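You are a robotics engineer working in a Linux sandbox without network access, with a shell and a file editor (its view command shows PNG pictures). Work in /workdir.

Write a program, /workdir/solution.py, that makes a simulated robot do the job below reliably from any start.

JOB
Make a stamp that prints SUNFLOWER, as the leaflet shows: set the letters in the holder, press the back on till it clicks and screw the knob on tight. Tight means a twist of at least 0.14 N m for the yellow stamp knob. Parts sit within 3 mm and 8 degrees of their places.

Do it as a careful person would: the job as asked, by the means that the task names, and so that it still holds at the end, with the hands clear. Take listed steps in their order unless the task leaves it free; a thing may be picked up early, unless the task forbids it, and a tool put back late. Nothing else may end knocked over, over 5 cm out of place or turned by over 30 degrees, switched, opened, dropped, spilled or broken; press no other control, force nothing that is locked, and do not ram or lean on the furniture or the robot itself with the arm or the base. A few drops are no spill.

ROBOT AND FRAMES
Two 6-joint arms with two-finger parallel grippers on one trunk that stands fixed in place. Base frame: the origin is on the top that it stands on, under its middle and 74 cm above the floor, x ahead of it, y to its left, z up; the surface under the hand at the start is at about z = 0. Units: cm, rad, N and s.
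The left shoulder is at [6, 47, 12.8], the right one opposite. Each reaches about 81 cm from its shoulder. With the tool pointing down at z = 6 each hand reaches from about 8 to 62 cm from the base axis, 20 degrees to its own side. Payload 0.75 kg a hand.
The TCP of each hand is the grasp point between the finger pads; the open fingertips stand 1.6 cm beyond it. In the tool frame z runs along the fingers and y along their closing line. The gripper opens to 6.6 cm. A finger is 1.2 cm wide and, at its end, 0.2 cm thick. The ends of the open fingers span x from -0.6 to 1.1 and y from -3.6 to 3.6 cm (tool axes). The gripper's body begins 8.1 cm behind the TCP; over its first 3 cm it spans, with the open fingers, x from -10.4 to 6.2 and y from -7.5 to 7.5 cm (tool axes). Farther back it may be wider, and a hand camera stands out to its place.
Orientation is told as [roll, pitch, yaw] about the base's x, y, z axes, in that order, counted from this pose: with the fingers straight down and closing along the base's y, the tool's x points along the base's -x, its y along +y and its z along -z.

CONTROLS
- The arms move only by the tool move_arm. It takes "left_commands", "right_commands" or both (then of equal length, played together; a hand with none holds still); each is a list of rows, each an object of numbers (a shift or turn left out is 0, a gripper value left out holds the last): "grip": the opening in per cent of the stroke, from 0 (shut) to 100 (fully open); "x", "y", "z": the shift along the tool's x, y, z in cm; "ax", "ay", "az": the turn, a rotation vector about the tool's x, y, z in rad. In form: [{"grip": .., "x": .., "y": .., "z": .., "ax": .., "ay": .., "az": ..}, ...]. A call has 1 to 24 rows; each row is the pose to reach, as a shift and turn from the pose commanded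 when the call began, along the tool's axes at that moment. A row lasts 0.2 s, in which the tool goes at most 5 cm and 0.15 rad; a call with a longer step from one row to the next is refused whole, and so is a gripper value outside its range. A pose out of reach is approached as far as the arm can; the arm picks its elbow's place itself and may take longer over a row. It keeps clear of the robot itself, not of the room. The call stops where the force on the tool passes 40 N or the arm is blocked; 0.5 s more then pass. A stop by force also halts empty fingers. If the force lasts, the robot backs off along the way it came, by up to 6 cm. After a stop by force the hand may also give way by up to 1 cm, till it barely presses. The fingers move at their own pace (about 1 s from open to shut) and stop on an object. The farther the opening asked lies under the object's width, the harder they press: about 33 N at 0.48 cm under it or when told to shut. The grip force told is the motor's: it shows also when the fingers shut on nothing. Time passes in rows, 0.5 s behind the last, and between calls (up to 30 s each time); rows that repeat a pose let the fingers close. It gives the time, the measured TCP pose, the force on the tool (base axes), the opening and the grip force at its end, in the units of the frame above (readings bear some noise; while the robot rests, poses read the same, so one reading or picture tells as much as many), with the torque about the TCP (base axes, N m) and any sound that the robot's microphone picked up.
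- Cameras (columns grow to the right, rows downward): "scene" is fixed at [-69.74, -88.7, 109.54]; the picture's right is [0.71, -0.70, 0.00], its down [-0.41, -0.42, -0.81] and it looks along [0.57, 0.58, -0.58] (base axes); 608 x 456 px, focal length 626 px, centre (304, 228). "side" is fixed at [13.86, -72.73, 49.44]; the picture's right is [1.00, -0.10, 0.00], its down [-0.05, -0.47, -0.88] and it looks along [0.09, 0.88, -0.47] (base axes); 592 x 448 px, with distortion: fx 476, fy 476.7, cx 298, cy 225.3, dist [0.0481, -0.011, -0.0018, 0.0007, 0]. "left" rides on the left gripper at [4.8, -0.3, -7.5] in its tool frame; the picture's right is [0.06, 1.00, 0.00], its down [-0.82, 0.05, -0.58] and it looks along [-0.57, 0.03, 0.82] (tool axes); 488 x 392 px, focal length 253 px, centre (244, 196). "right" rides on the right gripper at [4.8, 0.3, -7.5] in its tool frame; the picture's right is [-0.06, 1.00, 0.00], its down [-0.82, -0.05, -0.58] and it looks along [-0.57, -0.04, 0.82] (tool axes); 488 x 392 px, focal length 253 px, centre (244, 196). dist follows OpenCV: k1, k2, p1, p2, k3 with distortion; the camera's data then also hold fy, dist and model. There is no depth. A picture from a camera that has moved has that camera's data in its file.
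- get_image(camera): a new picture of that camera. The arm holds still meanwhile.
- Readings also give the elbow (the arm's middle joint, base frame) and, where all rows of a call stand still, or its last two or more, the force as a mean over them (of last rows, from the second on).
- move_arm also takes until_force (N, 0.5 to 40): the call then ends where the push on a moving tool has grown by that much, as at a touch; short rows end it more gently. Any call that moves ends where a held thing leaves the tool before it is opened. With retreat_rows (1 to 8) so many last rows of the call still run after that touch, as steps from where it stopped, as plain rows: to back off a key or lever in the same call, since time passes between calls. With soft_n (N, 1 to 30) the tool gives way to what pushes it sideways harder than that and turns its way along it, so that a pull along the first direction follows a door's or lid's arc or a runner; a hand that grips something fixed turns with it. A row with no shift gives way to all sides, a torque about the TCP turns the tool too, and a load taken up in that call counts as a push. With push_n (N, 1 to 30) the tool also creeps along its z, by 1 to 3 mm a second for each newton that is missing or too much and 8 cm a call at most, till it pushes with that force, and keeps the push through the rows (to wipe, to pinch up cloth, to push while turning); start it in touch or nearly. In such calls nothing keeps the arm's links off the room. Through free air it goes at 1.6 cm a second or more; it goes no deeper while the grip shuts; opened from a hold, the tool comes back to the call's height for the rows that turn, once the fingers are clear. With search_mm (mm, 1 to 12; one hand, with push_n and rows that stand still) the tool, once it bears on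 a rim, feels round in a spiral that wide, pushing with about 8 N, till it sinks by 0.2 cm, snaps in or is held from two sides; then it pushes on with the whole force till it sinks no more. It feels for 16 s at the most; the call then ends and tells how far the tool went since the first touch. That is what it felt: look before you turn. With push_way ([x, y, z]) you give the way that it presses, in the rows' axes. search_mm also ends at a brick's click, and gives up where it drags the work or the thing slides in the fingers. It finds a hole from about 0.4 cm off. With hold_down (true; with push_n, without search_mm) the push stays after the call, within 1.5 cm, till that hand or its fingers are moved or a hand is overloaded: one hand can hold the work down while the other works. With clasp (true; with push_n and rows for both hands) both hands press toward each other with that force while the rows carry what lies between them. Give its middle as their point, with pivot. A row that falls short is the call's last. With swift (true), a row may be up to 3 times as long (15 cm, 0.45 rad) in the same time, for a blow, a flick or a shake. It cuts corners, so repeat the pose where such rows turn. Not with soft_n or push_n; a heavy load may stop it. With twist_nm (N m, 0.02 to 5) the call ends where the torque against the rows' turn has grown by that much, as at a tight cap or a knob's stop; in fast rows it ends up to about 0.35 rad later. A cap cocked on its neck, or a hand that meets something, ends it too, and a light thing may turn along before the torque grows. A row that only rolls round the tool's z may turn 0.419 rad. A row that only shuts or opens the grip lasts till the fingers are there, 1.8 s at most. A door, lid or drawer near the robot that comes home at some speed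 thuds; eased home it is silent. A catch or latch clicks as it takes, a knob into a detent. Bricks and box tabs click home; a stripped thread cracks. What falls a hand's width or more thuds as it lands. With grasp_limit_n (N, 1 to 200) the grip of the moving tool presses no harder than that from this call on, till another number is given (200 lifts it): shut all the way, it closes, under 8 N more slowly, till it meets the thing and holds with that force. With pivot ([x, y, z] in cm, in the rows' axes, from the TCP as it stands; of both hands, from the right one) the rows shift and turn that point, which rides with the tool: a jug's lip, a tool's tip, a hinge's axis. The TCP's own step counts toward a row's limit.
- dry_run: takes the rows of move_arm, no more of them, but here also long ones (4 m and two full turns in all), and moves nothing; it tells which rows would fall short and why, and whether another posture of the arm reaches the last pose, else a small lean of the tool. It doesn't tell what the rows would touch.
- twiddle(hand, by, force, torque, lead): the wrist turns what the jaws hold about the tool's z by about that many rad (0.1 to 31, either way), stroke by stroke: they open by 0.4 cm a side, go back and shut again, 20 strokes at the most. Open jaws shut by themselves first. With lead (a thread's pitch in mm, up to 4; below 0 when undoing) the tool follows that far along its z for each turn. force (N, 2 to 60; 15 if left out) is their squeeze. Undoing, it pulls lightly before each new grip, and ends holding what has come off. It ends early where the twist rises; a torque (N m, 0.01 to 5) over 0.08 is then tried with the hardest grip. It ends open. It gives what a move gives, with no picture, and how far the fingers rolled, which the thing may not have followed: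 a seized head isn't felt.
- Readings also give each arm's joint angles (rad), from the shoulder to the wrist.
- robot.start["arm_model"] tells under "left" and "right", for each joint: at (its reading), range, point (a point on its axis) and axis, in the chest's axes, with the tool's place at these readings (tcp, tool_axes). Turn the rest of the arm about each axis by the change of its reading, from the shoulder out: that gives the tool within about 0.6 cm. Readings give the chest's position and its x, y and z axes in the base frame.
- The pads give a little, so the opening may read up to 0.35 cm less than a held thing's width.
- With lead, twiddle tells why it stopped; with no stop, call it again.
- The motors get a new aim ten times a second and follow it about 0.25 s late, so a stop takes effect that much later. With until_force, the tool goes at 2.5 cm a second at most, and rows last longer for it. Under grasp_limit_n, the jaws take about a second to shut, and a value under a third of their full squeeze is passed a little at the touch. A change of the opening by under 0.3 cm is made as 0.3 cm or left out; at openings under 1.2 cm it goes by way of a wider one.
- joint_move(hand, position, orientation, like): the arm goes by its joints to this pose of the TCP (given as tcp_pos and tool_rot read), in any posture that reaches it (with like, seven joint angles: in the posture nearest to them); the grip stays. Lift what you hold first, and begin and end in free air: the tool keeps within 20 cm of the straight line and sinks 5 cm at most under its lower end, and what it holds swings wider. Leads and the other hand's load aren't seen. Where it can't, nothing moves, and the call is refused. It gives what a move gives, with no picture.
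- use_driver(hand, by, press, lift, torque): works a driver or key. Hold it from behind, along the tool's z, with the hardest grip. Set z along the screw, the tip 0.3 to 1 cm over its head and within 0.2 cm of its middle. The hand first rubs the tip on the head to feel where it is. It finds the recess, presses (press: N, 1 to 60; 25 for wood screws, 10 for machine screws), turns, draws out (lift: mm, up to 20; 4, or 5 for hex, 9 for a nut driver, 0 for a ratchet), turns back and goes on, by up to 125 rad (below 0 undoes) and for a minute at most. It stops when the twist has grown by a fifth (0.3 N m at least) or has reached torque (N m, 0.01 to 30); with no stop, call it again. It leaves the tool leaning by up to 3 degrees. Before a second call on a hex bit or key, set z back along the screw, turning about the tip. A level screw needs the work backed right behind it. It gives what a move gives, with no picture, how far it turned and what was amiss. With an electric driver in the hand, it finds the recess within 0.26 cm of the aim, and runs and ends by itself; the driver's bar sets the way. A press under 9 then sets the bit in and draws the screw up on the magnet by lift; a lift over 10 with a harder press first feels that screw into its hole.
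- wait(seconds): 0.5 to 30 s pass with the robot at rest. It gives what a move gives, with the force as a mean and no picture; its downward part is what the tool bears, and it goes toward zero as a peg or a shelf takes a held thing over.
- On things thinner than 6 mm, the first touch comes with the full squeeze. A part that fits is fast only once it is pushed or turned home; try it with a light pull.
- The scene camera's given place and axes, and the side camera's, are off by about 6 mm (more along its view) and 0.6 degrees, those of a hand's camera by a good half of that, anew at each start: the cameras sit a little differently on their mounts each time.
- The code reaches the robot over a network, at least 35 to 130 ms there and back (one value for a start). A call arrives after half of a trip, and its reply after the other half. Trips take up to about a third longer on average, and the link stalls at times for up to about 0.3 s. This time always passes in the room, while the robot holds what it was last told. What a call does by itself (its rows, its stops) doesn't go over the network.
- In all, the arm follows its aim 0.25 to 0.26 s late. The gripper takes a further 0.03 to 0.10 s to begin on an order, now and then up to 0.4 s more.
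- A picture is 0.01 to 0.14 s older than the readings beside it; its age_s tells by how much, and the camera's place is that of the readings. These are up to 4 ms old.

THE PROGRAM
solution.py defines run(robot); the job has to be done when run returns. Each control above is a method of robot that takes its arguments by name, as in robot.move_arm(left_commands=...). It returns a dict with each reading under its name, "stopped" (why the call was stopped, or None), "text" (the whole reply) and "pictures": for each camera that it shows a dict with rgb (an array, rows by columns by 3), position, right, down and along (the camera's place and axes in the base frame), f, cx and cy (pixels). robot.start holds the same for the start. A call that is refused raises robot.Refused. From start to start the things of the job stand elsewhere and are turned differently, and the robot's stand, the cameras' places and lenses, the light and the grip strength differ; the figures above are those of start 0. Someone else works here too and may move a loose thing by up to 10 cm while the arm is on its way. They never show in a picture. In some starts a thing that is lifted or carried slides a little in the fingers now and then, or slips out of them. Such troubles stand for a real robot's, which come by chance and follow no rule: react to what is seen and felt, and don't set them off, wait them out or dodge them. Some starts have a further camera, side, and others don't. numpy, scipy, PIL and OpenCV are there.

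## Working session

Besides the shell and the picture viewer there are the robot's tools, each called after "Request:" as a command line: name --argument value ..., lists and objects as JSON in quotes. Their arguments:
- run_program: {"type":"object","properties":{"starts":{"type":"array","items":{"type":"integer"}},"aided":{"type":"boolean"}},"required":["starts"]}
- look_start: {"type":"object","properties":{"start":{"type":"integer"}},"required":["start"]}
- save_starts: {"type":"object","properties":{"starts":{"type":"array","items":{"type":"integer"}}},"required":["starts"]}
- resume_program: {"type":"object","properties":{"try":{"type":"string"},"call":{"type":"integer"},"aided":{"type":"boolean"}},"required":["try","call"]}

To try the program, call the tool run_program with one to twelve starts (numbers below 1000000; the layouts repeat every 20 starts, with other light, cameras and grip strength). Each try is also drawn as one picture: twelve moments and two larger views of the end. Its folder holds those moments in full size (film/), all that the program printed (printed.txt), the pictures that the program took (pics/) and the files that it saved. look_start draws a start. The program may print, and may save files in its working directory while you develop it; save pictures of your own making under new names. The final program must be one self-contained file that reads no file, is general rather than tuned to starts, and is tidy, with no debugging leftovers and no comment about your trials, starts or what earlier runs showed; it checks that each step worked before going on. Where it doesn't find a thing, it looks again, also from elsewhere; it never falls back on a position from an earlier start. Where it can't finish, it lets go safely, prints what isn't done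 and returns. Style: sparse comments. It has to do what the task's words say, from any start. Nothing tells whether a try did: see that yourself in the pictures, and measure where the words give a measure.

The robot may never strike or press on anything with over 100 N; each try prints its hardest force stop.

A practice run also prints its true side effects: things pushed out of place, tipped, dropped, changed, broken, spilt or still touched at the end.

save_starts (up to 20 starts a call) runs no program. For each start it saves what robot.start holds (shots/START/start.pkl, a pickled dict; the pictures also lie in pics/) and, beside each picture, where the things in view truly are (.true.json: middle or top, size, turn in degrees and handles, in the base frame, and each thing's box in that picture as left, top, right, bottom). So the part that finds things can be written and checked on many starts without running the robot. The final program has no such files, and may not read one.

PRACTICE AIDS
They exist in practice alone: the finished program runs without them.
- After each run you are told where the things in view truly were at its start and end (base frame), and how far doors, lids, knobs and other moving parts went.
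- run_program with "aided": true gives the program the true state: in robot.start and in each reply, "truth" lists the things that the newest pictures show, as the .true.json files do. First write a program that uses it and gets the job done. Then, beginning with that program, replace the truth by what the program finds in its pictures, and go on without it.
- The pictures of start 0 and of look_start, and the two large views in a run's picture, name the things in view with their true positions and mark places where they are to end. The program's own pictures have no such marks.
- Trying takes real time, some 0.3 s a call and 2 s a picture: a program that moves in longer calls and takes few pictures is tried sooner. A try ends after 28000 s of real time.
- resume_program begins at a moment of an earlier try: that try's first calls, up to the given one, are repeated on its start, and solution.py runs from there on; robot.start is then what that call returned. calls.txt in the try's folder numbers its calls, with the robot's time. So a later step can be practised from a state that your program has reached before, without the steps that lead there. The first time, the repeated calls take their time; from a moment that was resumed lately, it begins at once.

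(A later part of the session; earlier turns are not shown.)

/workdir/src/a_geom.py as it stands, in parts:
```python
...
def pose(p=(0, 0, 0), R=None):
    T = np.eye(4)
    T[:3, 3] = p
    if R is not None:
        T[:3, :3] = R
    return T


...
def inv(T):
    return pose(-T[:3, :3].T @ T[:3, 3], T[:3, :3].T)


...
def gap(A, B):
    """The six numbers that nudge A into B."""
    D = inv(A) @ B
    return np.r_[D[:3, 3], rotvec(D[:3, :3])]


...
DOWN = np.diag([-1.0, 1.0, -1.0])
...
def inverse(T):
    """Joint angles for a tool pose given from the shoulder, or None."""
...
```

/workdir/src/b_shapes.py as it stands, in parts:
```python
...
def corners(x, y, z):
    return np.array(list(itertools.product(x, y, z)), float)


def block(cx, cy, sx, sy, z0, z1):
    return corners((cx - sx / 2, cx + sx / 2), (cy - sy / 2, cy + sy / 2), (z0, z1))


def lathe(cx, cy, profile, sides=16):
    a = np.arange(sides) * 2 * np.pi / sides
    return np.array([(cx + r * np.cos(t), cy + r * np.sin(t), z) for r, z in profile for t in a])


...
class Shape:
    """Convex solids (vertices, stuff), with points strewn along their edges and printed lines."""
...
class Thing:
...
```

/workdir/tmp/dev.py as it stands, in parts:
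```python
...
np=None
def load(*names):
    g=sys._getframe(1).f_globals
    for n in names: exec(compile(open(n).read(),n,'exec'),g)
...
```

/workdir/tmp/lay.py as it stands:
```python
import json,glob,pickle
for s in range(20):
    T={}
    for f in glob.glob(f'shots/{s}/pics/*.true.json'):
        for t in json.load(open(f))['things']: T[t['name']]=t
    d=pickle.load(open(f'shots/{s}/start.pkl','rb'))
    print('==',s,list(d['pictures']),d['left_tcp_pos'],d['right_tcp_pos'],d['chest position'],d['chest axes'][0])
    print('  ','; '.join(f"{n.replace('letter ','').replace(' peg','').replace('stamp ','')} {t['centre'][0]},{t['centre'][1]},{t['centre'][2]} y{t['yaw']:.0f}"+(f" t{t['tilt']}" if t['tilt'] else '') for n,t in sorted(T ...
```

```bash
cd /workdir; cat tmp/dev.py tmp/model0.py tmp/t2.py tmp/t6.py tmp/ba.py; cat tmp/coll.py
```

```text
import sys,pickle,json,glob,time
np=None
def load(*names):
    g=sys._getframe(1).f_globals
    for n in names: exec(compile(open(n).read(),n,'exec'),g)
import numpy as np,cv2
np.set_printoptions(precision=3,suppress=True,linewidth=170)
DIM=dict(top=.9,rx=2.8,ry=12.6,rz=1.8,rh=1.3,restx=.9,resty=2.1,restz=1.7,rest0=3.0,rest1=-2.0,rest2=10.,cx=4.2,cy0=8.0,cy1=10.9,cz=2.7,cin=1.35,cend=10.05,
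 hw=2.6,hl=20.,hz0=1.75,hz=3.9,post=8.5,pz=5.7,sx=1.6,sy=1.6,pitch=1.8,pinr=.3,pinz=6.5,piny=9.2,hx=-7.5,hy=0.,bx=32.,by=72.,gz=.9)
def board_solids(D):
    d=type('d',(),D)
    s=[(corners((-200,200),(-200,200),(-1,0)),WOOD),(block(0,0,d.bx,d.by,0,d.top-.1),WOOD),(block(0,0,d.bx,d.by,d.top-.1,d.top),MAT)]
    for x in(-10,-3):
        for y in(-21.5,21.5):
            for sg in(-1,1): s.append((corners((x+sg*d.rh/2,x+sg*d.rx/2),(y-d.ry/2,y+d.ry/2),(d.top,d.rz)),WOOD))
            ys=[-d.ry/2]+[c+k*d.rh/2 for c in(-4.5,0,4.5) for k in(-1,1)]+[d.ry/2]
            for a,b in zip(ys[::2],ys[1::2]): s.append((corners((x-d.rh/2,x+d.rh/2),(y+a,y+b),(d.top,d.rz)),WOOD))
    for y in(d.rest1,d.rest2): s.append((block(d.rest0,y,d.restx,d.resty,d.top,d.restz),WOOD))
    for sg in(-1,1):
        s.append((corners((-7.5-d.cx/2,-7.5+d.cx/2),(sg*d.cend,sg*d.cy1),(d.top,d.cz)),WOOD))
        for k in(-1,1): s.append((corners((-7.5+k*d.cin,-7.5+k*d.cx/2),(sg*d.cy0,sg*d.cend),(d.top,d.cz)),WOOD))
    for sg in(-1,1):
        s.append((corners((d.hx+sg*d.sx/2,d.hx+sg*d.hw/2),(d.hy-d.post,d.hy+d.post),(d.hz0,d.hz)),DARK))
        s.append((corners((d.hx-d.hw/2,d.hx+d.hw/2),(d.hy+sg*d.post,d.hy+sg*d.hl/2),(d.hz0,d.pz)),DARK))
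        s.append((lathe(d.hx,d.hy+sg*d.piny,[(d.pinr,d.pz),(d.pinr,d.pinz)],12),ANY))
    ys=[-d.post]+[c*d.pitch+k*d.sy/2 for c in range(-4,5) for k in(-1,1)]+[d.post]
    for a,b in zip(ys[::2],ys[1::2]): s.append((corners((d.hx-d.sx/2,d.hx+d.sx/2),(d.hy+a,d.hy+b),(d.hz0,d.hz)),DARK))
    return s
def board_shape(D):
    z=D['gz']
    return Shape(board_solids(D),[((x,-34,z),(x,34,z)) for x in range(-14,15,2)]+[((-14,y,z),(14,y,z)) for y in range(-34,35,2)],step=.12)
FD=dict(x0=.56,x1=-.4,t=.12,kx=1.7,ky=.6,kz=-4.1,ko=2.26,fx=-2.8,fy=.7)
def finger_solids(F,s):
    d=type('d',(),F)
    tip=[(d.x0,0,1.6),(d.x0,d.t,1.6),(d.x1,0,1.6),(d.x1,d.t,1.6)]
    w=np.array(tip+[(d.kx,d.ky,d.kz),(d.kx,d.ko,d.kz),(d.fx,d.fy,-5.2),(d.fx,2.6,-5.2)])
    base=corners((-3,2.3),(.6,3.3),(-4.25,-6.8))
    return [(w*[1,s,1],DARK),(base*[1,s,1],ANY)]
FING={s:Shape(finger_solids(FD,s)) for s in(-1,1)}
MOUNT={'left':nudge(np.eye(4),np.array([4.76,-.3,-7.45,-0.4905,-0.4615,1.4594])),'right':nudge(np.eye(4),np.array([4.755,.3,-7.52,-0.4693,-0.4979,1.5743]))}
def fingers(mount,w): return [Thing('finger',FING[s],inv(mount)@pose((0,s*w/2,0))) for s in(-1,1)]
def draw(view,things,scene,s=2,reach=2):
    im=cv2.resize(view.rgb[...,::-1].clip(0,255).astype(np.uint8),None,fx=s,fy=s,interpolation=cv2.INTER_CUBIC)
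    for t in things:
        e=visible_edges(view,t,scene,3); m=find_marks(view,t,e,reach); r=misfit(view,t,m)[0]
        uv=view.project(apply(t.T,e.points))[0]
        for p,w,q in zip(uv,m.weight,r):
            cv2.circle(im,tuple(((p+.5)*s*16-8).astype(int).tolist()),16,(0,255,0) if w>.1 and abs(q)<.5 else (0,255,255) if w>.1 and abs(q)<1 else (0,0,255),-1,cv2.LINE_AA,4)
    return im
from dev import *
load('src/a_geom.py','src/b_shapes.py','src/d_vision.py','tmp/model0.py')
MAT_TOP=.9
board=Thing('board',board_shape(DIM),np.eye(4)); rng=np.random.default_rng(0)
def predict(S,h,q,th):
    return pose(th[6:9])@S@forward(q+th[:6])@nudge(MOUNT[h],th[9:15])
PR=np.r_[[.04]*6,.3,.3,.3,.3,.3,.3,.006,.006,.006]
def jac(f,th): 
    T=f(th); return T,np.array([gap(T,f(th+1e-5*e))/1e-5 for e in np.eye(len(th))]).T
NOISE=np.linalg.inv(sigmas(.4,1.))
OUT=[]
for run,B in (('003_start0',(36.5,3)),('003_start17',(36.5,13)),('002_start0',(36.5,3))):
  L=pickle.load(open(f'runs/{run}/log.pkl','rb'))
  if run[:3]=='003': L=L[1]
  for h,sg in(('left',-1),('right',1)):
    S0=pose((6,-47*sg,12.8)); S=pose((-B[0],-B[1],0))@S0; th=np.zeros(15); P=np.diag(PR**2); o=''; hist=[]
    for e in L:
        if e['h']!=h: continue
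        if not e.get('pic'):
            w=e['rep'][h+'_width']; rep=e['rep']; hist.append((e.get('kind'),rep[h+'_joint angles'],e.get('c'))); continue
        if h not in e['pic']: continue
        v=View(e['pic'][h]); v.fingers=fingers(MOUNT[h],w)
        q=inverse(inv(S0)@v.told@inv(MOUNT[h]))
        T,J=jac(lambda t:predict(S,h,q,t),th); C=J@P@J.T+NOISE; v.T=T
        v.T=search_pose(v,board,C,rng)
        H,sh=align([(v,T,np.linalg.inv(C))],[(v,board,[])],(8,5,3,2))
        ok=sh[0,0]>.4 and sh[0,1]>150
        o+=' %.2f'%sh[0,0]+('' if ok else '!')
        if ok:
            K=P@J.T@np.linalg.inv(C); th=th+K@gap(T,v.T); P=P-K@J@P
            OUT.append(dict(run=run,h=h,q=q,T=v.T,H=H,pic=e['pic'][h],w=w,rep=rep,hist=list(hist),S=S,share=sh[0]))
    print(run,h,o,'\n',th)
pickle.dump(OUT,open('tmp/loc.pkl','wb'))
from dev import *
load('src/a_geom.py','src/b_shapes.py','src/d_vision.py','tmp/model0.py')
from scipy.optimize import least_squares
O=pickle.load(open('tmp/loc.pkl','rb'))
V=[]; groups={}
def add(pic,key,h,w):
    v=View(pic); v.g=groups.setdefault(key,len(groups)); v.h=h; v.w=w; V.append(v)
for s in range(20):
    d=pickle.load(open(f'shots/{s}/start.pkl','rb'))
    for h in('left','right'): add(d['pictures'][h],(s,h),h,6.6)
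for run,s in(('003_start0',0),('003_start17',17)):
    for h in('left','right'):
        for o in [o for o in O if o['run']==run and o['h']==h][:4]: add(o['pic'],(s,h),h,o['w'])
# lines: outer front, inner far, tip, inner front(crease)
P=np.array([[.74,.1,1.6],[2.0,2.26,-4.0],[-.1,0,1.35],[-2.6,.7,-5.1],[.74,0.02,1.6]])
G=np.zeros((len(groups),6))
def seg(P,v,G):
    out=[]
    for s in(-1,1):
        X=P*[1,s,1]+[0,s*v.w/2,0]; c=apply(inv(nudge(MOUNT[v.h],G[v.g])),X); uv=c[:,:2]/c[:,2:]*v.f+v.centre
        out+=[(uv[0],uv[1]),(uv[2],uv[3]),(uv[4],uv[2])]
    return out
for reach in(14,8,4,2,2):
    M=[]
    for v in V:
        ms=[]
        for k,(a,b) in enumerate(seg(P,v,G)):
            t=np.linspace(.05,.9,14) if k%3<2 else np.linspace(.25,.75,4); p=a+(b-a)*t[:,None]; n=unit(b-a)[::-1]*[1,-1]; p=p[v.inside(p,6)]
            off=np.arange(-reach-1,reach+1.01,.25); pr=np.mean([sample(v.rgb,p[:,None]+off[:,None]*n+j*unit(b-a)) for j in(-1,0,1)],0).mean(2)
            g=(pr[:,8:]-pr[:,:-8])*[1,-1,-1,-1,1,1][k]*-1
            g=np.abs(g)*(np.minimum(pr[:,8:],pr[:,:-8])<90)
            i=g.argmax(1); ok=g.max(1)>20; ms.append((p+off[4:-4][i][:,None]*n)[ok])
        M.append(ms)
    def rv(P,G,v,ms): return np.concatenate([(m-a)@(unit(b-a)[::-1]*[1,-1]) for (a,b),m in zip(seg(P,v,G),ms)])
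    for it in range(3):
        n=15+G.size; H=np.zeros((n,n)); b=np.zeros(n)
        pr=np.r_[[1.]*15,np.tile(np.diag(sigmas(.25,.35)),len(G))]; pr[[2,5,11,14]]=1e6; H+=np.diag(pr); b[15:]-=pr[15:]*G.ravel(); R=[]
        H[0,0]+=1e4;H[12,12]+=1e4;H[0,12]-=1e4;H[12,0]-=1e4
        for v,ms in zip(V,M):
            r=rv(P,G,v,ms); J=np.zeros((len(r),n)); R.append(r)
            for i in range(15): P2=P.copy(); P2.flat[i]+=1e-4; J[:,i]=(rv(P2,G,v,ms)-r)/1e-4
            for i in range(6): G2=G.copy(); G2[v.g,i]+=1e-5; J[:,15+6*v.g+i]=(rv(P,G2,v,ms)-r)/1e-5
            w=1/(1+(r/(reach/5))**2); H+=J.T*w@J; b-=J.T@(w*r)
        x=np.linalg.solve(H,b); P=P+x[:15].reshape(5,3); G=G+x[15:].reshape(-1,6)
    print(reach,np.median(np.abs(np.concatenate(R))),P.round(2).tolist())
print('mean',G[0::2].mean(0),G[1::2].mean(0),'sd',G.std(0))
for k in((0,'left'),(0,'right'),(17,'left'),(17,'right')): print(k,G[groups[k]])
from scipy.spatial import cKDTree
def bundle(views,things,D,keys,build,iters=(3,2,1.5,1.5),fixcam=False,extra=True,scene_of=None):
    """things: list of (Thing, kind, free pose, view filter); build[kind](D)->(solids,shape fn)"""
    for reach in iters:
        shapes={k:b[1](D) for k,b in build.items()}; maps={}
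        for k,b in build.items():
            s0=b[0](D); A=np.zeros((len(keys),len(s0),4,3))
            for i,key in enumerate(keys):
                s1=b[0]({**D,key:D[key]+1e-3})
                for j,((v0,_),(v1,_)) in enumerate(zip(s0,s1)):
                    if np.abs(v1-v0).max()>0: A[i,j]=np.linalg.lstsq(np.c_[v0,np.ones(len(v0))],(v1-v0)/1e-3,rcond=None)[0]
            sh=shapes[k]; dP=np.einsum('nk,inkj->nij',np.c_[sh.points,np.ones(len(sh.points))],A[:,sh.owner]); dP[sh.owner<0]=0
            if 'gz' in keys: dP[sh.owner<0,keys.index('gz'),2]=1
            maps[k]=(cKDTree(sh.points),dP)
        for t in things: t.shape=shapes[t.kind]
        free=[t for t in things if t.free is not None]; nk=len(keys); ng=nk+3+4+6*len(free)
        Hg=np.eye(ng)*1e-0; bg=np.zeros(ng); Hg[nk:nk+3,nk:nk+3]=np.diag([1e2,1e-1,1e-1]) if extra else np.eye(3)*1e12; back=[]; rr={}
        for i,t in enumerate(free):
            s=slice(nk+7+6*i,nk+13+6*i); Hg[s,s]=t.free
        for v in views:
            Js=[];rs=[];ws=[]; sc=[t for t in things if t.run in(None,v.run)]
            for t in sc:
                e=visible_edges(v,t,sc,5 if t.kind=='board' else 3)
                if len(e.points)<5: continue
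                m=find_marks(v,t,e,reach); r,Jc,Jt=misfit(v,t,m); J=np.zeros((len(r),ng+6)); J[:,ng:]=Jc
                J[:,:nk]=np.einsum('nij,nj->ni',maps[t.kind][1][maps[t.kind][0].query(e.points)[1]],Jt[:,:3])
                uv=v.project(apply(t.T,e.points))[0]
                J[:,nk]=((uv-v.centre)*m.across).sum(1); J[:,nk+1:nk+3]=m.across
                l=np.log(sample(v.rgb,m.uv+2*m.across).mean(1)+8)-np.log(sample(v.rgb,m.uv-2*m.across).mean(1)+8)
                J[:,nk+3+v.cam]=-l*~e.line   # edge shifted toward the dark side by bias*contrast
                if t.free is not None: i=free.index(t); J[:,nk+7+6*i:nk+13+6*i]=Jt
                Js.append(J);rs.append(r);ws.append(trust(r,m,reach)); rr.setdefault(t.kind,[]).append(r[m.weight>.1])
            if not Js: continue
            J=np.vstack(Js);r=np.concatenate(rs);w=np.concatenate(ws)*4
            H=J.T*w@J; b=-J.T@(w*r); Hc=np.linalg.inv(H[ng:,ng:]+sigmas(.3,1)*(1e9 if fixcam else 1))
            Hg+=H[:ng,:ng]-H[:ng,ng:]@Hc@H[ng:,:ng]; bg+=b[:ng]-H[:ng,ng:]@Hc@b[ng:]; back.append((v,Hc,H[ng:,:ng],b[ng:]))
        x=np.linalg.solve(Hg,bg); sd=np.sqrt(np.diag(np.linalg.inv(Hg)))
        for v,Hc,B,b in back: v.T=nudge(v.T,Hc@(b-B@x))
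        for i,t in enumerate(free): t.T=nudge(t.T,x[nk+7+6*i:nk+13+6*i])
        for i,k in enumerate(keys): D[k]+=x[i]
        print('reach',reach,{k:round(float(np.median(np.abs(np.concatenate(r)))),3) for k,r in rr.items()},'f,cx,cy,bias',x[nk:nk+7])
    print(', '.join('%s=%.3f'%(k,D[k])+('(%.2f)'%sd[i] if sd[i]>.01 else '') for i,k in enumerate(keys)))
def mk(kind,T,free=None,run=None,name=None):
    t=Thing(name or kind,None,T); t.kind=kind; t.free=free; t.run=run; return t
import pickle,time
def rd(rep,h): return pose(rep[h+'_tcp_pos'],Rotation.from_euler('xyz',rep[h+'_tool_rot']).as_matrix()@DOWN)
LOG=[]
class H:
    def __init__(s,robot,h):
        s.r=robot; s.h=h; s.c=rd(robot.start,h); s.S=pose((6,47 if h=='left' else -47,12.8))
    def ik(s,T): return inverse(inv(s.S)@T)
    def log(s,kind,r,**k):
        LOG.append(dict(h=s.h,kind=kind,c=s.c.copy(),rep={k:v for k,v in r.items() if k not in('pictures','truth')},pic=r.get('pictures'),**k)); return r
    def go(s,T,grip=None,n=None):
        q0=s.ik(s.c); q1=s.ik(T)
        if n is None: n=int(max(1,np.abs(q1-q0).max()/0.1+1,np.abs(q1-q0)[:3].max()/0.05+1))
        P=[s.S@forward(q0+(q1-q0)*(i+1)/n) for i in range(n)]
        while P:
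            rows=[dict(zip(['x','y','z','ax','ay','az'],map(float,gap(s.c,p)))) for p in P[:20]]
            if grip is not None:
                for r in rows: r['grip']=grip
            r=s.r.move_arm(**{s.h+'_commands':rows}); s.c=P[:20][-1]; s.log('move',r,path=P[:20]); P=P[20:]
            if r['stopped']: print(r['text'])
    def wait(s,t=.5): s.log('wait',s.r.wait(seconds=t))
    def pic(s,c=None): s.log('pic',s.r.get_image(camera=c or s.h))
def run(robot):
    rng=np.random.default_rng(int(robot.start['left_tcp_pos'][0]*100))
    A={h:H(robot,h) for h in('left','right')}
    for h,sg in(('left',1),('right',-1)): A[h].go(pose((22,sg*36,24),DOWN))
    for h,sg in(('left',1),('right',-1)):
        a=A[h]
        T=pose((27,sg*20,20),DOWN)
        r=robot.joint_move(hand=h,position=T[:3,3].tolist(),orientation=[0,0,0]); a.c=T; a.log('joint',r); print(r['text'])
        print(robot.dry_run(**{h+'_commands':[dict(x=-5),dict(x=-50)]})['text'])
        for g in (100,70,45,25,0):
            a.go(T,grip=g,n=1); a.wait(); a.pic()
        a.go(T,grip=100,n=1)
        k=0
        while k<14:
            T=pose((rng.uniform(20,40),sg*rng.uniform(-8,30),rng.uniform(11,20)),turn(rng.normal(0,.2,3)*[1,1,0])@turn(EZ*rng.uniform(-2.2,2.2))@DOWN)
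            q=a.ik(T)
            if q is None or (q<JOINT_LOW+.25).any() or (q>JOINT_HIGH-.1).any() or q[2]<.55: continue
            k+=1
            a.go(T); a.wait(); a.pic()
            for j in range(3):
                T2=pose(rng.normal(0,.7,3))@T@spin(rng.normal(0,.02,3))
                if a.ik(T2) is None: continue
                a.go(T2,n=int(rng.integers(1,4)))
                if j==0: a.wait(1)
                a.pic()
        a.go(pose((22,sg*36,24),DOWN))
    pickle.dump((robot.start,LOG),open('log.pkl','wb'))
```

View /workdir/start0/pics/000_scene.png

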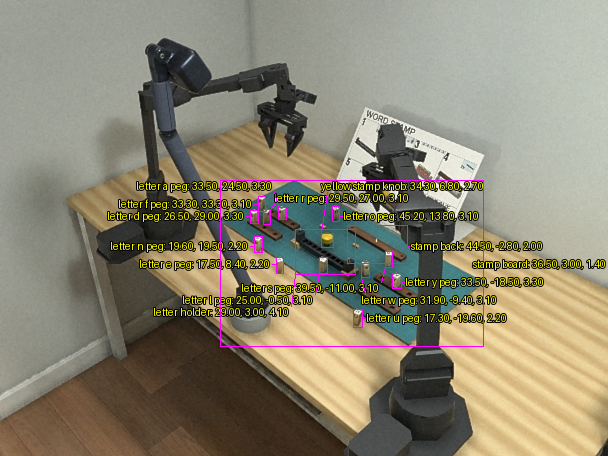

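```bash
cd /workdir; python tmp/lay.py | cut -c1-420; python -c "
import pickle; print(pickle.load(open('tmp/DIM.pkl','rb')))
d=pickle.load(open('shots/0/start.pkl','rb')); print(d.keys()); print(d['text'] if 'text' in d else '')
"; cat shots/0/pics/*scene*.true.json | head -c 3000
```

```text
== 0 ['scene', 'right', 'left', 'side'] [29.57, 19.54, 29.23] [32.88, -13.05, 23.64] [-0.0, 0.01, 12.81] [1.0, 0.0004, 0.0]
   a 33.5,24.5,3.3 y-90; d 26.5,29.0,3.3 y-90; e 17.5,8.4,2.2 y-113; f 33.3,33.3,3.1 y-78; holder 29.0,3.0,4.1 y-90; l 25.0,-0.5,3.1 y-165; n 19.6,19.5,2.2 y-80; o 45.2,13.8,3.1 y159; r 29.5,27.0,3.1 y16; s 39.5,-11.0,3.1 y-136; u 17.3,-19.6,2.2 y101; w 31.9,-9.4,3.1 y165; y 33.5,-18.5,3.3 y-90; back 44.5,-2.8,2.0 y-91; board 36.5,3.0,1.4 y-90; yellow knob 34.3,6.8,2.7 y-151
== 1 ['scene', 'right', 'left', 'side'] [33.24, 12.26, 23.54] [31.29, -16.57, 23.74] [-0.0, -0.02, 12.8] [1.0, 0.0004, 0.0]
   a 33.5,24.5,3.3 y-90; d 26.5,29.0,3.3 y-90; e 29.0,17.1,3.1 y127; f 38.4,35.7,3.1 y5; holder 29.0,3.0,4.1 y-90; l 28.9,-12.5,3.1 y105; n 23.7,-21.1,3.1 y0; o 43.8,3.4,3.1 y-107; r 21.6,24.3,3.1 y16; s 44.9,-16.6,3.1 y125; u 22.5,-5.7,3.1 y59; w 37.5,-19.5,3.1 y110; y 33.5,-18.5,3.3 y-90; back 39.8,14.8,2.7 y87 t4; board 36.5,3.0,1.4 y-90; yellow knob 42.6,-10.1,2.7 y-76
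== 2 ['scene', 'right', 'left', 'side'] [33.57, 11.39, 23.52] [32.9, -13.12, 23.61] [0.01, -0.01, 12.82] [1.0, 0.0004, 0.0]
   a 33.5,24.5,3.3 y-90; d 26.5,29.0,3.3 y-90; e 30.3,22.6,3.1 y65; f 36.1,35.7,3.1 y36; holder 29.0,3.0,4.1 y-90; l 25.3,12.5,3.1 y163; n 30.3,-23.1,3.1 y-76; o 35.8,8.5,3.1 y-19; r 18.8,19.8,2.2 y-45; s 36.8,-14.5,3.1 y-105; u 23.8,-10.3,3.1 y151; w 32.0,-29.1,3.1 y56; y 33.5,-18.5,3.3 y-90; back 44.5,-5.4,2.0 y100; board 36.5,3.0,1.4 y-90; yellow knob 46.0,13.7,2.7 y-13
== 3 ['scene', 'right', 'left', 'side'] [34.35, 8.92, 23.59] [30.74, -17.53, 28.46] [0.01, 0.0, 12.81] [1.0, 0.0, 0.0]
   a 28.5,19.5,3.3 y-90; d 21.5,24.0,3.3 y-90; e 16.0,10.6,3.1 y-160; f 32.8,30.0,3.1 y125; holder 24.0,-2.0,4.1 y-90; l 25.6,-31.7,3.1 y98; n 17.1,-2.1,3.1 y38; o 34.5,12.7,3.1 y-47; r 16.8,2.4,3.1 y-24; s 37.7,-15.5,3.1 y18; u 12.9,-10.9,0.8 y88 t90; w 31.5,-24.6,3.1 y-37; y 28.5,-23.5,3.3 y-90; back 36.9,5.0,2.0 y-16; board 31.5,-2.0,1.4 y-90; yellow knob 32.0,-11.3,2.7 y-180
== 4 ['scene', 'right', 'left', 'side'] [33.05, 12.76, 23.62] [33.55, -11.25, 23.6] [-0.01, 0.0, 12.78] [1.0, 0.0004, 0.0]
   a 33.5,24.5,3.3 y-90; d 26.5,29.0,3.3 y-90; e 19.1,4.0,2.2 y23; f 37.8,28.3,3.1 y77; holder 29.0,3.0,4.1 y-90; l 18.8,-7.5,2.2 y66; n 21.2,-0.4,3.1 y-89; o 47.9,-4.7,3.1 y72; r 23.3,8.5,3.1 y110; s 32.9,3.0,3.1 y-69; u 17.7,-14.1,2.2 y-154; w 33.1,-29.4,3.1 y66; y 33.5,-18.5,3.3 y-90; back 41.7,-1.4,2.3 y-82 t19; board 36.5,3.0,1.4 y-90; yellow knob 34.4,7.9,2.7 y180
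== 5 ['scene', 'right', 'left', 'side'] [28.05, 7.41, 27.04] [31.45, -16.38, 23.65] [-0.0, 0.01, 12.79] [1.0, 0.0, 0.0]
   a 28.5,24.5,3.3 y-90; d 21.5,29.0,3.3 y-90; e 11.2,9.6,0.8 y81 t90; f 28.5,29.0,3.3 y-90; holder 24.0,3.0,4.1 y-90; l 12.7,-5.8,2.2 y38; n 13.5,-16.4,0.8 y-49 t90; o 30.7,8.5,3.1 y119; r 18.4,1.8,3.1 y35; s 28.9,-7.9,3.1 y146; u 16.1,-5.2,3.1 y-144; w 33.0,-30.0,3.1 y-59; y 28.5,-18.5,3.3 y-90; back 36.5,23.5,2.0 y65; board 31.5,3.0,1.4 y-90; yellow knob 42.9,-3.6,2.7 y-99
== 6 ['scene', 'right', 'left', 'side'] [28.98, 1.26, 23.45] [29.87, -29.29, 31.15] [0.0, -0.01, 12.8] [1.0, 0.0004, 0.0]
   a 33.5,14.5,3.3 y-90; d 26.5,19.0,3.3 y-90; e 19.6,2.7,2.2 y-70; f 33.6,23.0,3.1 y113; holder 29.0,-7.0,4.1 y-90; l 17.0,-0.9,2.2 y-165; n 28.3,-36.4,3.1 y-144; o 47.4,-11.9,3.1 y98; r 22.3,-10.1,3.1 y24; s 38.1,-15.9,3.1 y-154; u 19.7,-16.5,2.2 y174; w 36.1,-38.8,3.1 y-96; y 33.5,-28.5,3.3 y-90; back 36.5,-0.4,2.0 y89; board 36.5,-7.0,1.4 y-90; yellow knob 45.9,-19.6,2.7 y-64
== 7 ['scene', 'right', 'left', 'side'] [33.91, 10.45, 23.54] [31.24, -16.68, 23.72] [-0.01, -0.0, 12.81] [1.0, 0.0, 0.0]
   a 33.5,24.5,3.3 y-90; d 26.5,29.0,3.3 y-90; e 26.0,-9.6,3.1 y-23; f 36.3,36.4,3.1 y-106; holder 29.0,3.0,4.1 y-90; l 22.7,0.6,3.1 y-87; n 24.0,-3.5,3.1 y135; o 45.1,0.1,3.1 y-47; r 18.6,2.5,2.2 y179; s 34.1,14.6,3.1 y-143; u 21.7,-14.4,3.1 y59; w 36.1,-28.8,3.1 y115; y 33.5,-18.5,3.3 y-90; back 43.7,18.0,2.0 y117; board 36.5,3.0,1.4 y-90; yellow knob 45.9,-6.6,2.7 y-14
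== 8 ['scene', 'right', 'left', 'side'] [33.99, 30.6, 29.43] [35.19, -4.34, 23.41] [0.02, -0.01, 12.8] [1.0, 0.0, 0.0]
   a 33.5,34.5,3.3 y-90; d 26.5,39.0,3.3 y-90; e 20.9,28.8,3.1 y-18; f 33.5,48.3,3.1 y-52; holder 29.0,13.0,4.1 y-90; l 15.5,18.1,0.8 y-150 t90; n 17.3,-2.8,2.2 y165; o 32.4,25.8,3.1 y19; r 16.8,32.9,2.2 y137; s 34.1,5.9,3.1 y8; u 21.0,3.8,3.1 y-113; w 36.0,-15.7,3.1 y6; y 33.5,-8.5,3.3 y-90; back 45.6,21.7,2.0 y64; board 36.5,13.0,1.4 y-90; yellow knob 45.3,-3.8,2.7 y-145
== 9 ['scene', 'right', 'left', 'side'] [34.85, 6.51, 23.47] [30.82, -17.48, 29.06] [-0.01, 0.02, 12.8] [1.0, 0.0, 0.0]
   a 28.5,19.5,3.3 y-90; e 11.7,-15.3,2.2 y2; f 31.9,30.3,3.1 y82; holder 24.0,-2.0,4.1 y-90; l 25.4,-27.7,3.1 y148; n 19.3,-3.6,3.1 y-177; o 31.7,19.5,3.1 y94; r 12.6,-3.0,2.2 y81; s 34.0,-21.1,3.1 y-115; u 17.7,4.5,3.1 y-9; w 28.6,-31.4,3.1 y165; y 28.5,-23.5,3.3 y-90; back 37.8,-0.5,2.0 y149; board 31.5,-2.0,1.4 y-90; leaflet 58.3,-2.0,13.3 y-90; yellow knob 35.5,-9.8,2.7 y-98
== 10 ['scene', 'right', 'left', 'side'] [30.15, 18.65, 27.18] [34.19, -9.21, 23.53] [0.0, 0.0, 12.81] [1.0, 0.0004, 0.0]
   a 33.5,29.5,3.3 y-90; d 26.5,34.0,3.3 y-90; e 22.4,-0.3,3.1 y-90; f 34.1,38.9,3.1 y93; holder 29.0,8.0,4.1 y-90; l 26.9,-21.2,3.1 y73; n 25.4,0.3,3.1 y-165; o 34.1,17.0,3.1 y-132; r 17.4,9.7,2.2 y-18; s 43.8,-8.1,3.1 y152; u 19.2,-3.5,2.2 y118; w 33.7,-24.3,3.1 y113; y 33.5,-13.5,3.3 y-90; back 45.8,21.9,2.0 y104; board 36.5,8.0,1.4 y-90; yellow knob 37.3,1.5,2.7 y-77
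== 11 ['scene', 'right', 'left', 'side'] [29.77, 19.31, 28.35] [33.75, -10.68, 23.56] [-0.01, 0.0, 12.82] [1.0, 0.0004, 0.0]
   a 33.5,24.5,3.3 y-90; d 26.5,29.0,3.3 y-90; e 30.7,15.7,3.1 y-41; f 34.4,37.0,3.1 y-172; holder 29.0,3.0,4.1 y-90; l 21.0,9.6,3.1 y-166; n 19.2,-0.6,2.2 y-47; o 47.0,17.8,3.1 y-163; r 22.9,25.7,3.1 y47; s 37.6,0.5,3.1 y-174; u 28.9,-13.8,3.1 y-24; w 37.4,-29.8,3.1 y112; y 33.5,-18.5,3.3 y-90; back 37.5,15.6,2.0 y92; board 36.5,3.0,1.4 y-90; yellow knob 45.6,4.5,2.7 y157
== 12 ['scene', 'right', 'left', 'side'] [34.23, 9.33, 23.47] [31.68, -15.84, 23.61] [-0.02, -0.02, 12.8] [1.0, 0.0004, 0.0]
   a 33.5,24.5,3.3 y-90; d 26.5,29.0,3.3 y-90; e 25.2,-2.2,3.1 y-180; f 37.8,38.0,3.1 y-137; holder 29.0,3.0,4.1 y-90; l 19.1,-1.8,2.2 y15; n 24.3,16.6,3.1 y10; o 45.5,13.9,3.1 y107; r 22.5,5.7,3.1 y-158; s 46.8,-17.2,3.1 y78; u 29.4,-15.8,3.1 y34; w 36.2,-28.2,3.1 y-116; y 33.5,-18.5,3.3 y-90; back 39.5,7.0,2.8 y-90; board 36.5,3.0,1.4 y-90; yellow knob 43.3,-9.1,2.7 y67
== 13 ['scene', 'right', 'left', 'side'] [33.76, 10.83, 23.57] [30.6, -17.81, 23.75] [-0.0, 0.01, 12.8] [1.0, 0.0, 0.0]
   a 28.5,19.5,3.3 y-90; d 21.5,24.0,3.3 y-90; e 12.7,17.1,2.2 y-58; f 30.3,30.5,3.1 y-21; holder 24.0,-2.0,4.1 y-90; l 13.3,3.4,2.2 y82; n 17.2,-19.8,3.1 y-15; o 38.1,-2.6,3.1 y26; r 20.0,4.3,3.1 y15; s 34.9,-22.1,3.1 y33; u 20.1,-5.2,3.1 y-137; w 30.6,-31.6,3.1 y95; y 28.5,-23.5,3.3 y-90; back 35.0,14.2,2.5 y95 t3; board 31.5,-2.0,1.4 y-90; yellow knob 28.5,0.7,2.7 y178
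== 14 ['scene', 'right', 'left', 'side'] [32.42, 14.41, 23.61] [33.61, -11.13, 23.58] [-0.01, -0.01, 12.78] [1.0, 0.0004, 0.0]
   a 33.5,24.5,3.3 y-90; d 26.5,29.0,3.3 y-90; e 26.2,16.0,3.1 y-170; f 34.4,32.2,3.1 y135; holder 29.0,3.0,4.1 y-90; l 18.2,-3.6,2.2 y-163; n 17.1,9.6,0.8 y-128 t90; o 38.1,-3.5,3.1 y6; r 23.1,-3.1,3.1 y-115; s 44.7,-3.0,3.1 y-11; u 14.7,4.1,0.8 y-124 t90; w 36.6,-28.4,3.1 y82; y 33.5,-18.5,3.3 y-90; back 43.4,9.8,2.0 y40; board 36.5,3.0,1.4 y-90; yellow knob 36.0,-14.1,2.7 y-137
== 15 ['scene', 'right', 'left', 'side'] [34.07, 9.78, 23.56] [32.71, -26.14, 23.79] [-0.0, 0.0, 12.8] [1.0, 0.0, 0.0]
   a 28.5,19.5,3.3 y-90; d 21.5,24.0,3.3 y-90; e 21.4,-14.3,3.1 y88; f 32.4,23.6,3.1 y-11; holder 24.0,-2.0,4.1 y-90; l 12.6,-21.9,2.2 y21; n 18.4,-7.5,3.1 y-129; o 35.1,14.5,3.1 y70; r 12.1,3.0,2.2 y-170; s 39.7,-19.2,3.1 y-28; u 17.8,-1.9,3.1 y22; w 30.5,-37.0,3.1 y9; y 28.5,-23.5,3.3 y-90; back 34.4,-6.1,2.7 y-88 t4; board 31.5,-2.0,1.4 y-90; yellow knob 40.5,-5.9,2.7 y24
== 16 ['scene', 'right', 'left', 'side'] [34.26, 9.14, 23.51] [30.42, -18.16, 26.71] [-0.0, 0.01, 12.8] [1.0, 0.0004, 0.0]
   a 33.5,24.5,3.3 y-90; d 26.5,29.0,3.3 y-90; e 29.5,27.5,3.1 y-115; f 34.8,36.4,3.1 y-98; holder 29.0,3.0,4.1 y-90; l 26.6,-11.1,3.1 y-106; n 24.3,-7.4,3.1 y168; o 44.4,-0.5,3.1 y-107; r 24.2,2.1,3.1 y-70; s 43.8,-18.5,3.1 y-2; u 18.7,-20.7,2.2 y19; w 36.9,-30.0,3.1 y21; y 33.5,-18.5,3.3 y-90; back 37.1,-3.4,2.0 y-72; board 36.5,3.0,1.4 y-90; yellow knob 46.0,4.5,2.7 y49
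== 17 ['scene', 'right', 'left', 'side'] [37.19, 34.52, 23.69] [28.94, -1.72, 23.42] [0.0, -0.01, 12.79] [1.0, 0.0, 0.0]
   a 33.5,34.5,3.3 y-90; d 26.5,39.0,3.3 y-90; e 25.2,15.7,3.1 y-164; f 36.4,35.9,3.1 y-16; holder 29.0,13.0,4.1 y-90; l 27.5,0.2,2.4 y-90 t58; n 17.5,10.6,2.2 y-83; o 44.0,30.2,3.1 y60; r 22.6,36.5,3.1 y-19; s 48.7,17.1,3.1 y-81; u 18.6,6.7,2.2 y49; w 36.6,-17.9,3.1 y-147; y 33.5,-8.5,3.3 y-90; back 39.5,17.0,2.8 y-90; board 36.5,13.0,1.4 y-90; yellow knob 34.4,7.8,2.7 y-76
== 18 ['scene', 'right', 'left', 'side'] [35.64, 21.96, 23.65] [33.09, -12.76, 26.88] [-0.02, 0.01, 12.81] [1.0, 0.0004, 0.0]
   a 33.5,24.5,3.3 y-90; d 26.5,29.0,3.3 y-90; e 27.1,16.2,3.1 y21; f 35.8,37.0,3.1 y-84; holder 29.0,3.0,4.1 y-90; l 16.7,-14.8,2.2 y-154; n 20.7,-15.6,3.1 y116; o 35.3,12.4,3.1 y4; r 23.5,21.3,3.1 y-4; s 33.7,-1.3,3.1 y116; u 24.2,1.4,3.1 y-123; w 37.5,-20.6,3.1 y-8; y 33.5,-18.5,3.3 y-90; back 45.8,20.4,2.0 y87; board 36.5,3.0,1.4 y-90; yellow knob 41.9,-1.9,2.7 y-42
== 19 ['scene', 'right', 'left', 'side'] [31.22, 16.66, 23.66] [34.48, -8.2, 23.54] [0.0, 0.01, 12.79] [1.0, 0.0004, 0.0]
   a 33.5,34.5,3.3 y-90; d 26.5,39.0,3.3 y-90; e 23.1,25.0,3.1 y-136; f 38.5,41.3,3.1 y-121; holder 29.0,13.0,4.1 y-90; l 21.9,-5.6,3.1 y-90; n 16.7,-7.5,2.2 y81; o 36.5,-2.5,3.1 y53; r 22.7,19.1,3.1 y-156; s 33.4,21.3,3.1 y-8; u 27.9,-18.6,3.1 y80; w 33.3,-21.6,3.1 y-60; y 33.5,-8.5,3.3 y-90; back 43.6,15.1,2.0 y-95; board 36.5,13.0,1.4 y-90; yellow knob 44.9,-2.0,2.7 y-163
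{'top': 0.89, 'rx': 2.8, 'ry': 12.6, 'rz': 2.0, 'rh': 1.26, 'restx': 0.8, 'resty': 2.0, 'restz': 1.68, 'rest0': 3.0, 'rest1': -2.5, 'rest2': 10.5, 'cx': 4.2, 'cy0': 8.2, 'cy1': 11.0, 'cz': 2.68, 'cin': 1.36, 'cend': 10.06, 'hw': 2.6, 'hl': 20.0, 'hz0': 1.72, 'hz': 3.52, 'post': 8.42, 'pz': 5.52, 'sx': 1.57, 'sy': 1.57, 'pitch': 1.75, 'pinr': 0.32, 'pinz': 6.4, 'piny': 9.2, 'hx': -7.5, 'hy': 0.0, 'bx': 32.0, 'by': 72.0, 'gz': 0.9}
dict_keys(['stopped', 'text', 'time', 'left_tcp_pos', 'left_tool_rot', 'left_ft_force', 'left_ft_torque', 'left_width', 'left_finger_force', 'left_joint angles', 'left_elbow', 'right_tcp_pos', 'right_tool_rot', 'right_ft_force', 'right_ft_torque', 'right_width', 'right_finger_force', 'right_joint angles', 'right_elbow', 'chest position', 'chest axes', 'pictures', 'arm_model'])
time: 0.0
left_tcp_pos: [29.57, 19.54, 29.23]
left_tool_rot: [0.007, 0.007, 0.0]
left_ft_force: [0.3, -0.3, 0.7]
left_ft_torque: [0.02, -0.01, -0.02]
left_width: 6.6
left_finger_force: 0.1
left_joint angles: [0.862, 0.04, 0.0, 1.307, 0.002, 1.805, 0.86]
left_elbow: [10.71, 41.62, 42.5]
right_tcp_pos: [32.88, -13.05, 23.64]
right_tool_rot: [-0.009, 0.007, 0.002]
right_ft_force: [-0.1, 0.7, 0.1]
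right_ft_torque: [-0.01, 0.01, 0.02]
right_width: 6.6
right_finger_force: 0.0
right_joint angles: [0.901, 0.269, 0.0, 1.187, 0.0, 1.698, 0.899]
right_elbow: [14.52, -36.3, 40.11]
chest position: [-0.0, 0.01, 12.81]
chest axes: [[1.0, 0.0004, 0.0], [-0.0004, 1.0, 0.0], [0.0, 0.0, 1.0]]
{"time_s": 0.0, "things": [{"name": "letter o peg", "centre": [45.2, 13.8, 3.1], "size": [1.5, 1.5, 4.3], "yaw": 159.0, "tilt": 0, "foot_top_z": [0.9, 5.2], "box": [332, 206, 339, 221]}, {"name": "letter f peg", "centre": [33.3, 33.3, 3.1], "size": [1.5, 1.5, 4.3], "yaw": -78.0, "tilt": 0, "foot_top_z": [0.9, 5.2], "box": [258, 196, 265, 211]}, {"name": "letter s peg", "centre": [39.5, -11.0, 3.1], "size": [1.5, 1.5, 4.3], "yaw": -136.0, "tilt": 0, "foot_top_z": [0.9, 5.2], "box": [385, 251, 392, 267]}, {"name": "letter w peg", "centre": [31.9, -9.4, 3.1], "size": [1.5, 1.5, 4.3], "yaw": 165.0, "tilt": 0, "foot_top_z": [0.9, 5.2], "box": [361, 261, 369, 277]}, {"name": "letter e peg", "centre": [17.5, 8.4, 2.2], "size": [1.5, 1.5, 4.3], "yaw": -113.0, "tilt": 0, "foot_top_z": [0.0, 4.3], "box": [276, 257, 283, 273]}, {"name": "letter r peg", "centre": [29.5, 27.0, 3.1], "size": [1.5, 1.5, 4.3], "yaw": 16.0, "tilt": 0, "foot_top_z": [0.9, 5.2], "box": [263, 209, 270, 224]}, {"name": "letter n peg", "centre": [19.6, 19.5, 2.2], "size": [1.5, 1.5, 4.3], "yaw": -80.0, "tilt": 0, "foot_top_z": [0.0, 4.3], "box": [254, 236, 262, 252]}, {"name": "letter l peg", "centre": [25.0, -0.5, 3.1], "size": [1.5, 1.5, 4.3], "yaw": -165.0, "tilt": 0, "foot_top_z": [0.9, 5.2], "box": [319, 257, 327, 273]}, {"name": "letter u peg", "centre": [17.3, -19.6, 2.2], "size": [1.5, 1.5, 4.3], "yaw": 101.0, "tilt": 0, "foot_top_z": [0.0, 4.3], "box": [353, 309, 362, 327]}, {"name": "stamp back", "centre": [44.5, -2.8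, 2.0], "size": [20.0, 2.6, 2.1], "yaw": -91.0, "tilt": 0, "foot_top_z": [0.9, 3.0], "box": [347, 225, 407, 263]}, {"name": "yellow stamp knob", "centre": [34.3, 6.8, 2.7], "size": [3.2, 3.2, 3.5], "yaw": -151.0, "tilt": 0, "foot_top_z": [0.9, 4.4], "box": [321, 233, 333, 247]}, {"name": "letter y peg", "centre": [33.5, -18.5, 3.3], "size": [1.5, 1.5, 4.3], "yaw": -90.0, "tilt": 0, "foot_top_z": [1.1, 5.4], "box": [392, 273, 401, 288]}, {"name": "letter a peg", "centre": [33.5, 24.5, 3.3], "size": [1.5, 1.5, 4.3], "yaw": -90.0, "tilt": 0, "foot_top_z": [1.1, 5.4], "box": [278, 207, 286, 219]}, {"name": "letter holder", "centre": [29.0, 3.0, 4.1], "size": [20.0, 2.6, 4.8], "yaw": -90.0, "tilt": 0, "foot_top_z": [1.7, 6.6], "box": [295, 229, 355, 274]}, {"name": "letter d peg", "centre": [26.5, 29.0, 3.3], "size": [1.5, 1.5, 4.3], "yaw": -90.0, "tilt": 0, "foot_top_z": [1.1, 5.4], "box": [250, 210, 258, 223]}, {"name": "stamp board", "centre": [36.5, 3.0, 1.4], "size": [72.0, 32.0, 2.7], "yaw": -90.0, "tilt": 0, "foot_top_z": [0.0, 2.7], "box": [220, 180, 483, 346]}]}
```

```bash
cd /workdir; cat > src/c_models.py <<'EOF'


# ------------------------------------------------------------------ models
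# All places are in the board's frame: origin on the table under its middle, axes like the robot's.

WORD = 'SUNFLOWER'
MAT_TOP = 0.89
BOARD_SIZE = (32.0, 72.0)
HOLDER_HOME = pose((-7.5, 0, 0))
SLOT_Y = [1.75 * (4 - i) for i in range(len(WORD))]
SLOT_WIDTH, RIM_Z, POST_Z, PIN_Z, PIN_Y = 1.57, 3.52, 5.52, 6.55, 9.2
PEG_WIDTH, PEG_LENGTH = 1.5, 4.3


def comb(x, y, width, length, holes, hole, z, stuff):
    """A bar along y with square holes through it."""
    solids = [(corners((x + s * hole / 2, x + s * width / 2), (y - length / 2, y + length / 2), z), stuff)
              for s in (-1, 1)]
    ys = [-length / 2] + [h + s * hole / 2 for h in sorted(holes) for s in (-1, 1)] + [length / 2]
    return solids + [(corners((x - hole / 2, x + hole / 2), (y + a, y + b), z), stuff)
                     for a, b in zip(ys[::2], ys[1::2])]


def make_board():
    solids = [(block(0, 0, 400, 400, -1, 0), WOOD), (block(0, 0, *BOARD_SIZE, 0, MAT_TOP - 0.1), WOOD),
              (block(0, 0, *BOARD_SIZE, MAT_TOP - 0.1, MAT_TOP), MAT)]
    for x, y in itertools.product((-10, -3), (-21.5, 21.5)):
        solids += comb(x, y, 2.8, 12.6, (-4.5, 0, 4.5), 1.26, (MAT_TOP, 2.0), WOOD)
    solids += [(block(3, y, 0.8, 2, MAT_TOP, 1.68), WOOD) for y in (-2.5, 10.5)]
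    for s in (-1, 1):
        solids.append((corners((-9.6, -5.4), (s * 10.06, s * 11), (MAT_TOP, 2.68)), WOOD))
        solids += [(corners(x, (s * 8.2, s * 10.06), (MAT_TOP, 2.68)), WOOD) for x in ((-9.6, -8.86), (-6.14, -5.4))]
    grid = ([((x, -34, 0.9), (x, 34, 0.9)) for x in range(-14, 15, 2)]
            + [((-14, y, 0.9), (14, y, 0.9)) for y in range(-34, 35, 2)])
    return Shape(solids, grid, step=0.12)


def make_holder():
    solids = comb(0, 0, 2.6, 16.84, SLOT_Y, SLOT_WIDTH, (1.72, RIM_Z), DARK)
    for s in (-1, 1):
        solids.append((corners((-1.3, 1.3), (s * 8.42, s * 10), (1.72, POST_Z)), DARK))
        solids.append((lathe(0, s * PIN_Y, [(0.32, POST_Z), (0.32, PIN_Z - 0.15), (0.2, PIN_Z)], 12), ANY))
    return Shape(solids)


def make_finger(s):
    """A finger in the tool's frame when the grip is shut; s is its side."""
    blade = np.array([(0.79, 0, 1.6), (0.79, 0.2, 1.6), (-0.18, 0, 1.58), (-0.18, 0.2, 1.58),
                      (1.92, 0.6, -4.0), (1.92, 2.64, -4.0), (-2.62, 0.68, -5.1), (-2.62, 2.9, -5.1)])
    root = corners((-3, 2.3), (0.6, 3.3), (-4.25, -8.1))
    return Shape([(blade * [1, s, 1], DARK), (root * [1, s, 1], ANY)])


def finger_outline(s):
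    lines = (((0.85, 0.32, 1.32), (1.81, 2.4, -3.44)), ((-0.3, 0.03, 1.25), (-2.38, 0.61, -4.43)),
             ((0.6, 0, 1.596), (0.0, 0, 1.584)))
    return [np.array(line) * [1, s, 1] for line in lines]


BOARD, HOLDER = make_board(), make_holder()
FINGERS = {s: make_finger(s) for s in (-1, 1)}


def fingers_at(tool, width):
    return [Thing('finger', shape, tool @ pose((0, s * width / 2, 0))) for s, shape in FINGERS.items()]
EOF
cat > tmp/chk.py <<'EOF'
from dev import *
load('src/a_geom.py')
for s in range(0,20,1):
    d=pickle.load(open(f'shots/{s}/start.pkl','rb')); o=[]
    for h,sg in(('left',1),('right',-1)):
        T=pose(d[h+'_tcp_pos'],Rotation.from_euler('xyz',d[h+'_tool_rot']).as_matrix()@DOWN)
        q=inverse(inv(pose((6,47*sg,12.8)))@T); a=np.array(d[h+'_joint angles'])[[0,1,3,4,5,6]]
        p=d['pictures'][h]; C=pose(p['position'],np.c_[p['right'],p['down'],p['along']])
        o+=[np.abs(np.abs(q)-np.abs(a)).max()]+list(gap(T,C))
    if s<4: print(np.array(o))
print(d['left_tcp_pos'],d['left_tool_rot'],d['left_width'],d['pictures']['left']['position'],d['pictures']['left']['right'],d['pictures']['scene'].keys())
EOF
cd /workdir; PYTHONPATH=tmp python tmp/chk.py
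```

```text
Traceback (most recent call last):
  File "/workdir/tmp/chk.py", line 1, in <module>
    from dev import *
  File "/workdir/tmp/dev.py", line 6, in <module>
    import numpy as np,cv2
ModuleNotFoundError: No module named 'cv2'
```

```bash
cd /workdir; python tmp/chk.py
```

```text
[ 0.001  4.742 -0.298 -7.439 -0.492 -0.461  1.459  0.003  4.682  0.272 -7.5   -0.47  -0.498  1.575]
[ 0.002  4.787 -0.266 -7.45  -0.492 -0.461  1.459  0.002  4.757  0.362 -7.508 -0.469 -0.499  1.573]
[ 0.002  4.796 -0.368 -7.432 -0.49  -0.459  1.46   0.001  4.778  0.147 -7.528 -0.469 -0.495  1.575]
[ 0.001  4.802 -0.26  -7.439 -0.489 -0.459  1.457  0.002  4.798  0.362 -7.528 -0.467 -0.497  1.573]
[31.22, 16.66, 23.66] [0.007, 0.009, 0.0] 6.61 [26.52 16.28 31.15] [-0.059  0.998  0.008] dict_keys(['position', 'right', 'down', 'along', 'f', 'cx', 'cy', 'age_s', 'rgb'])
```

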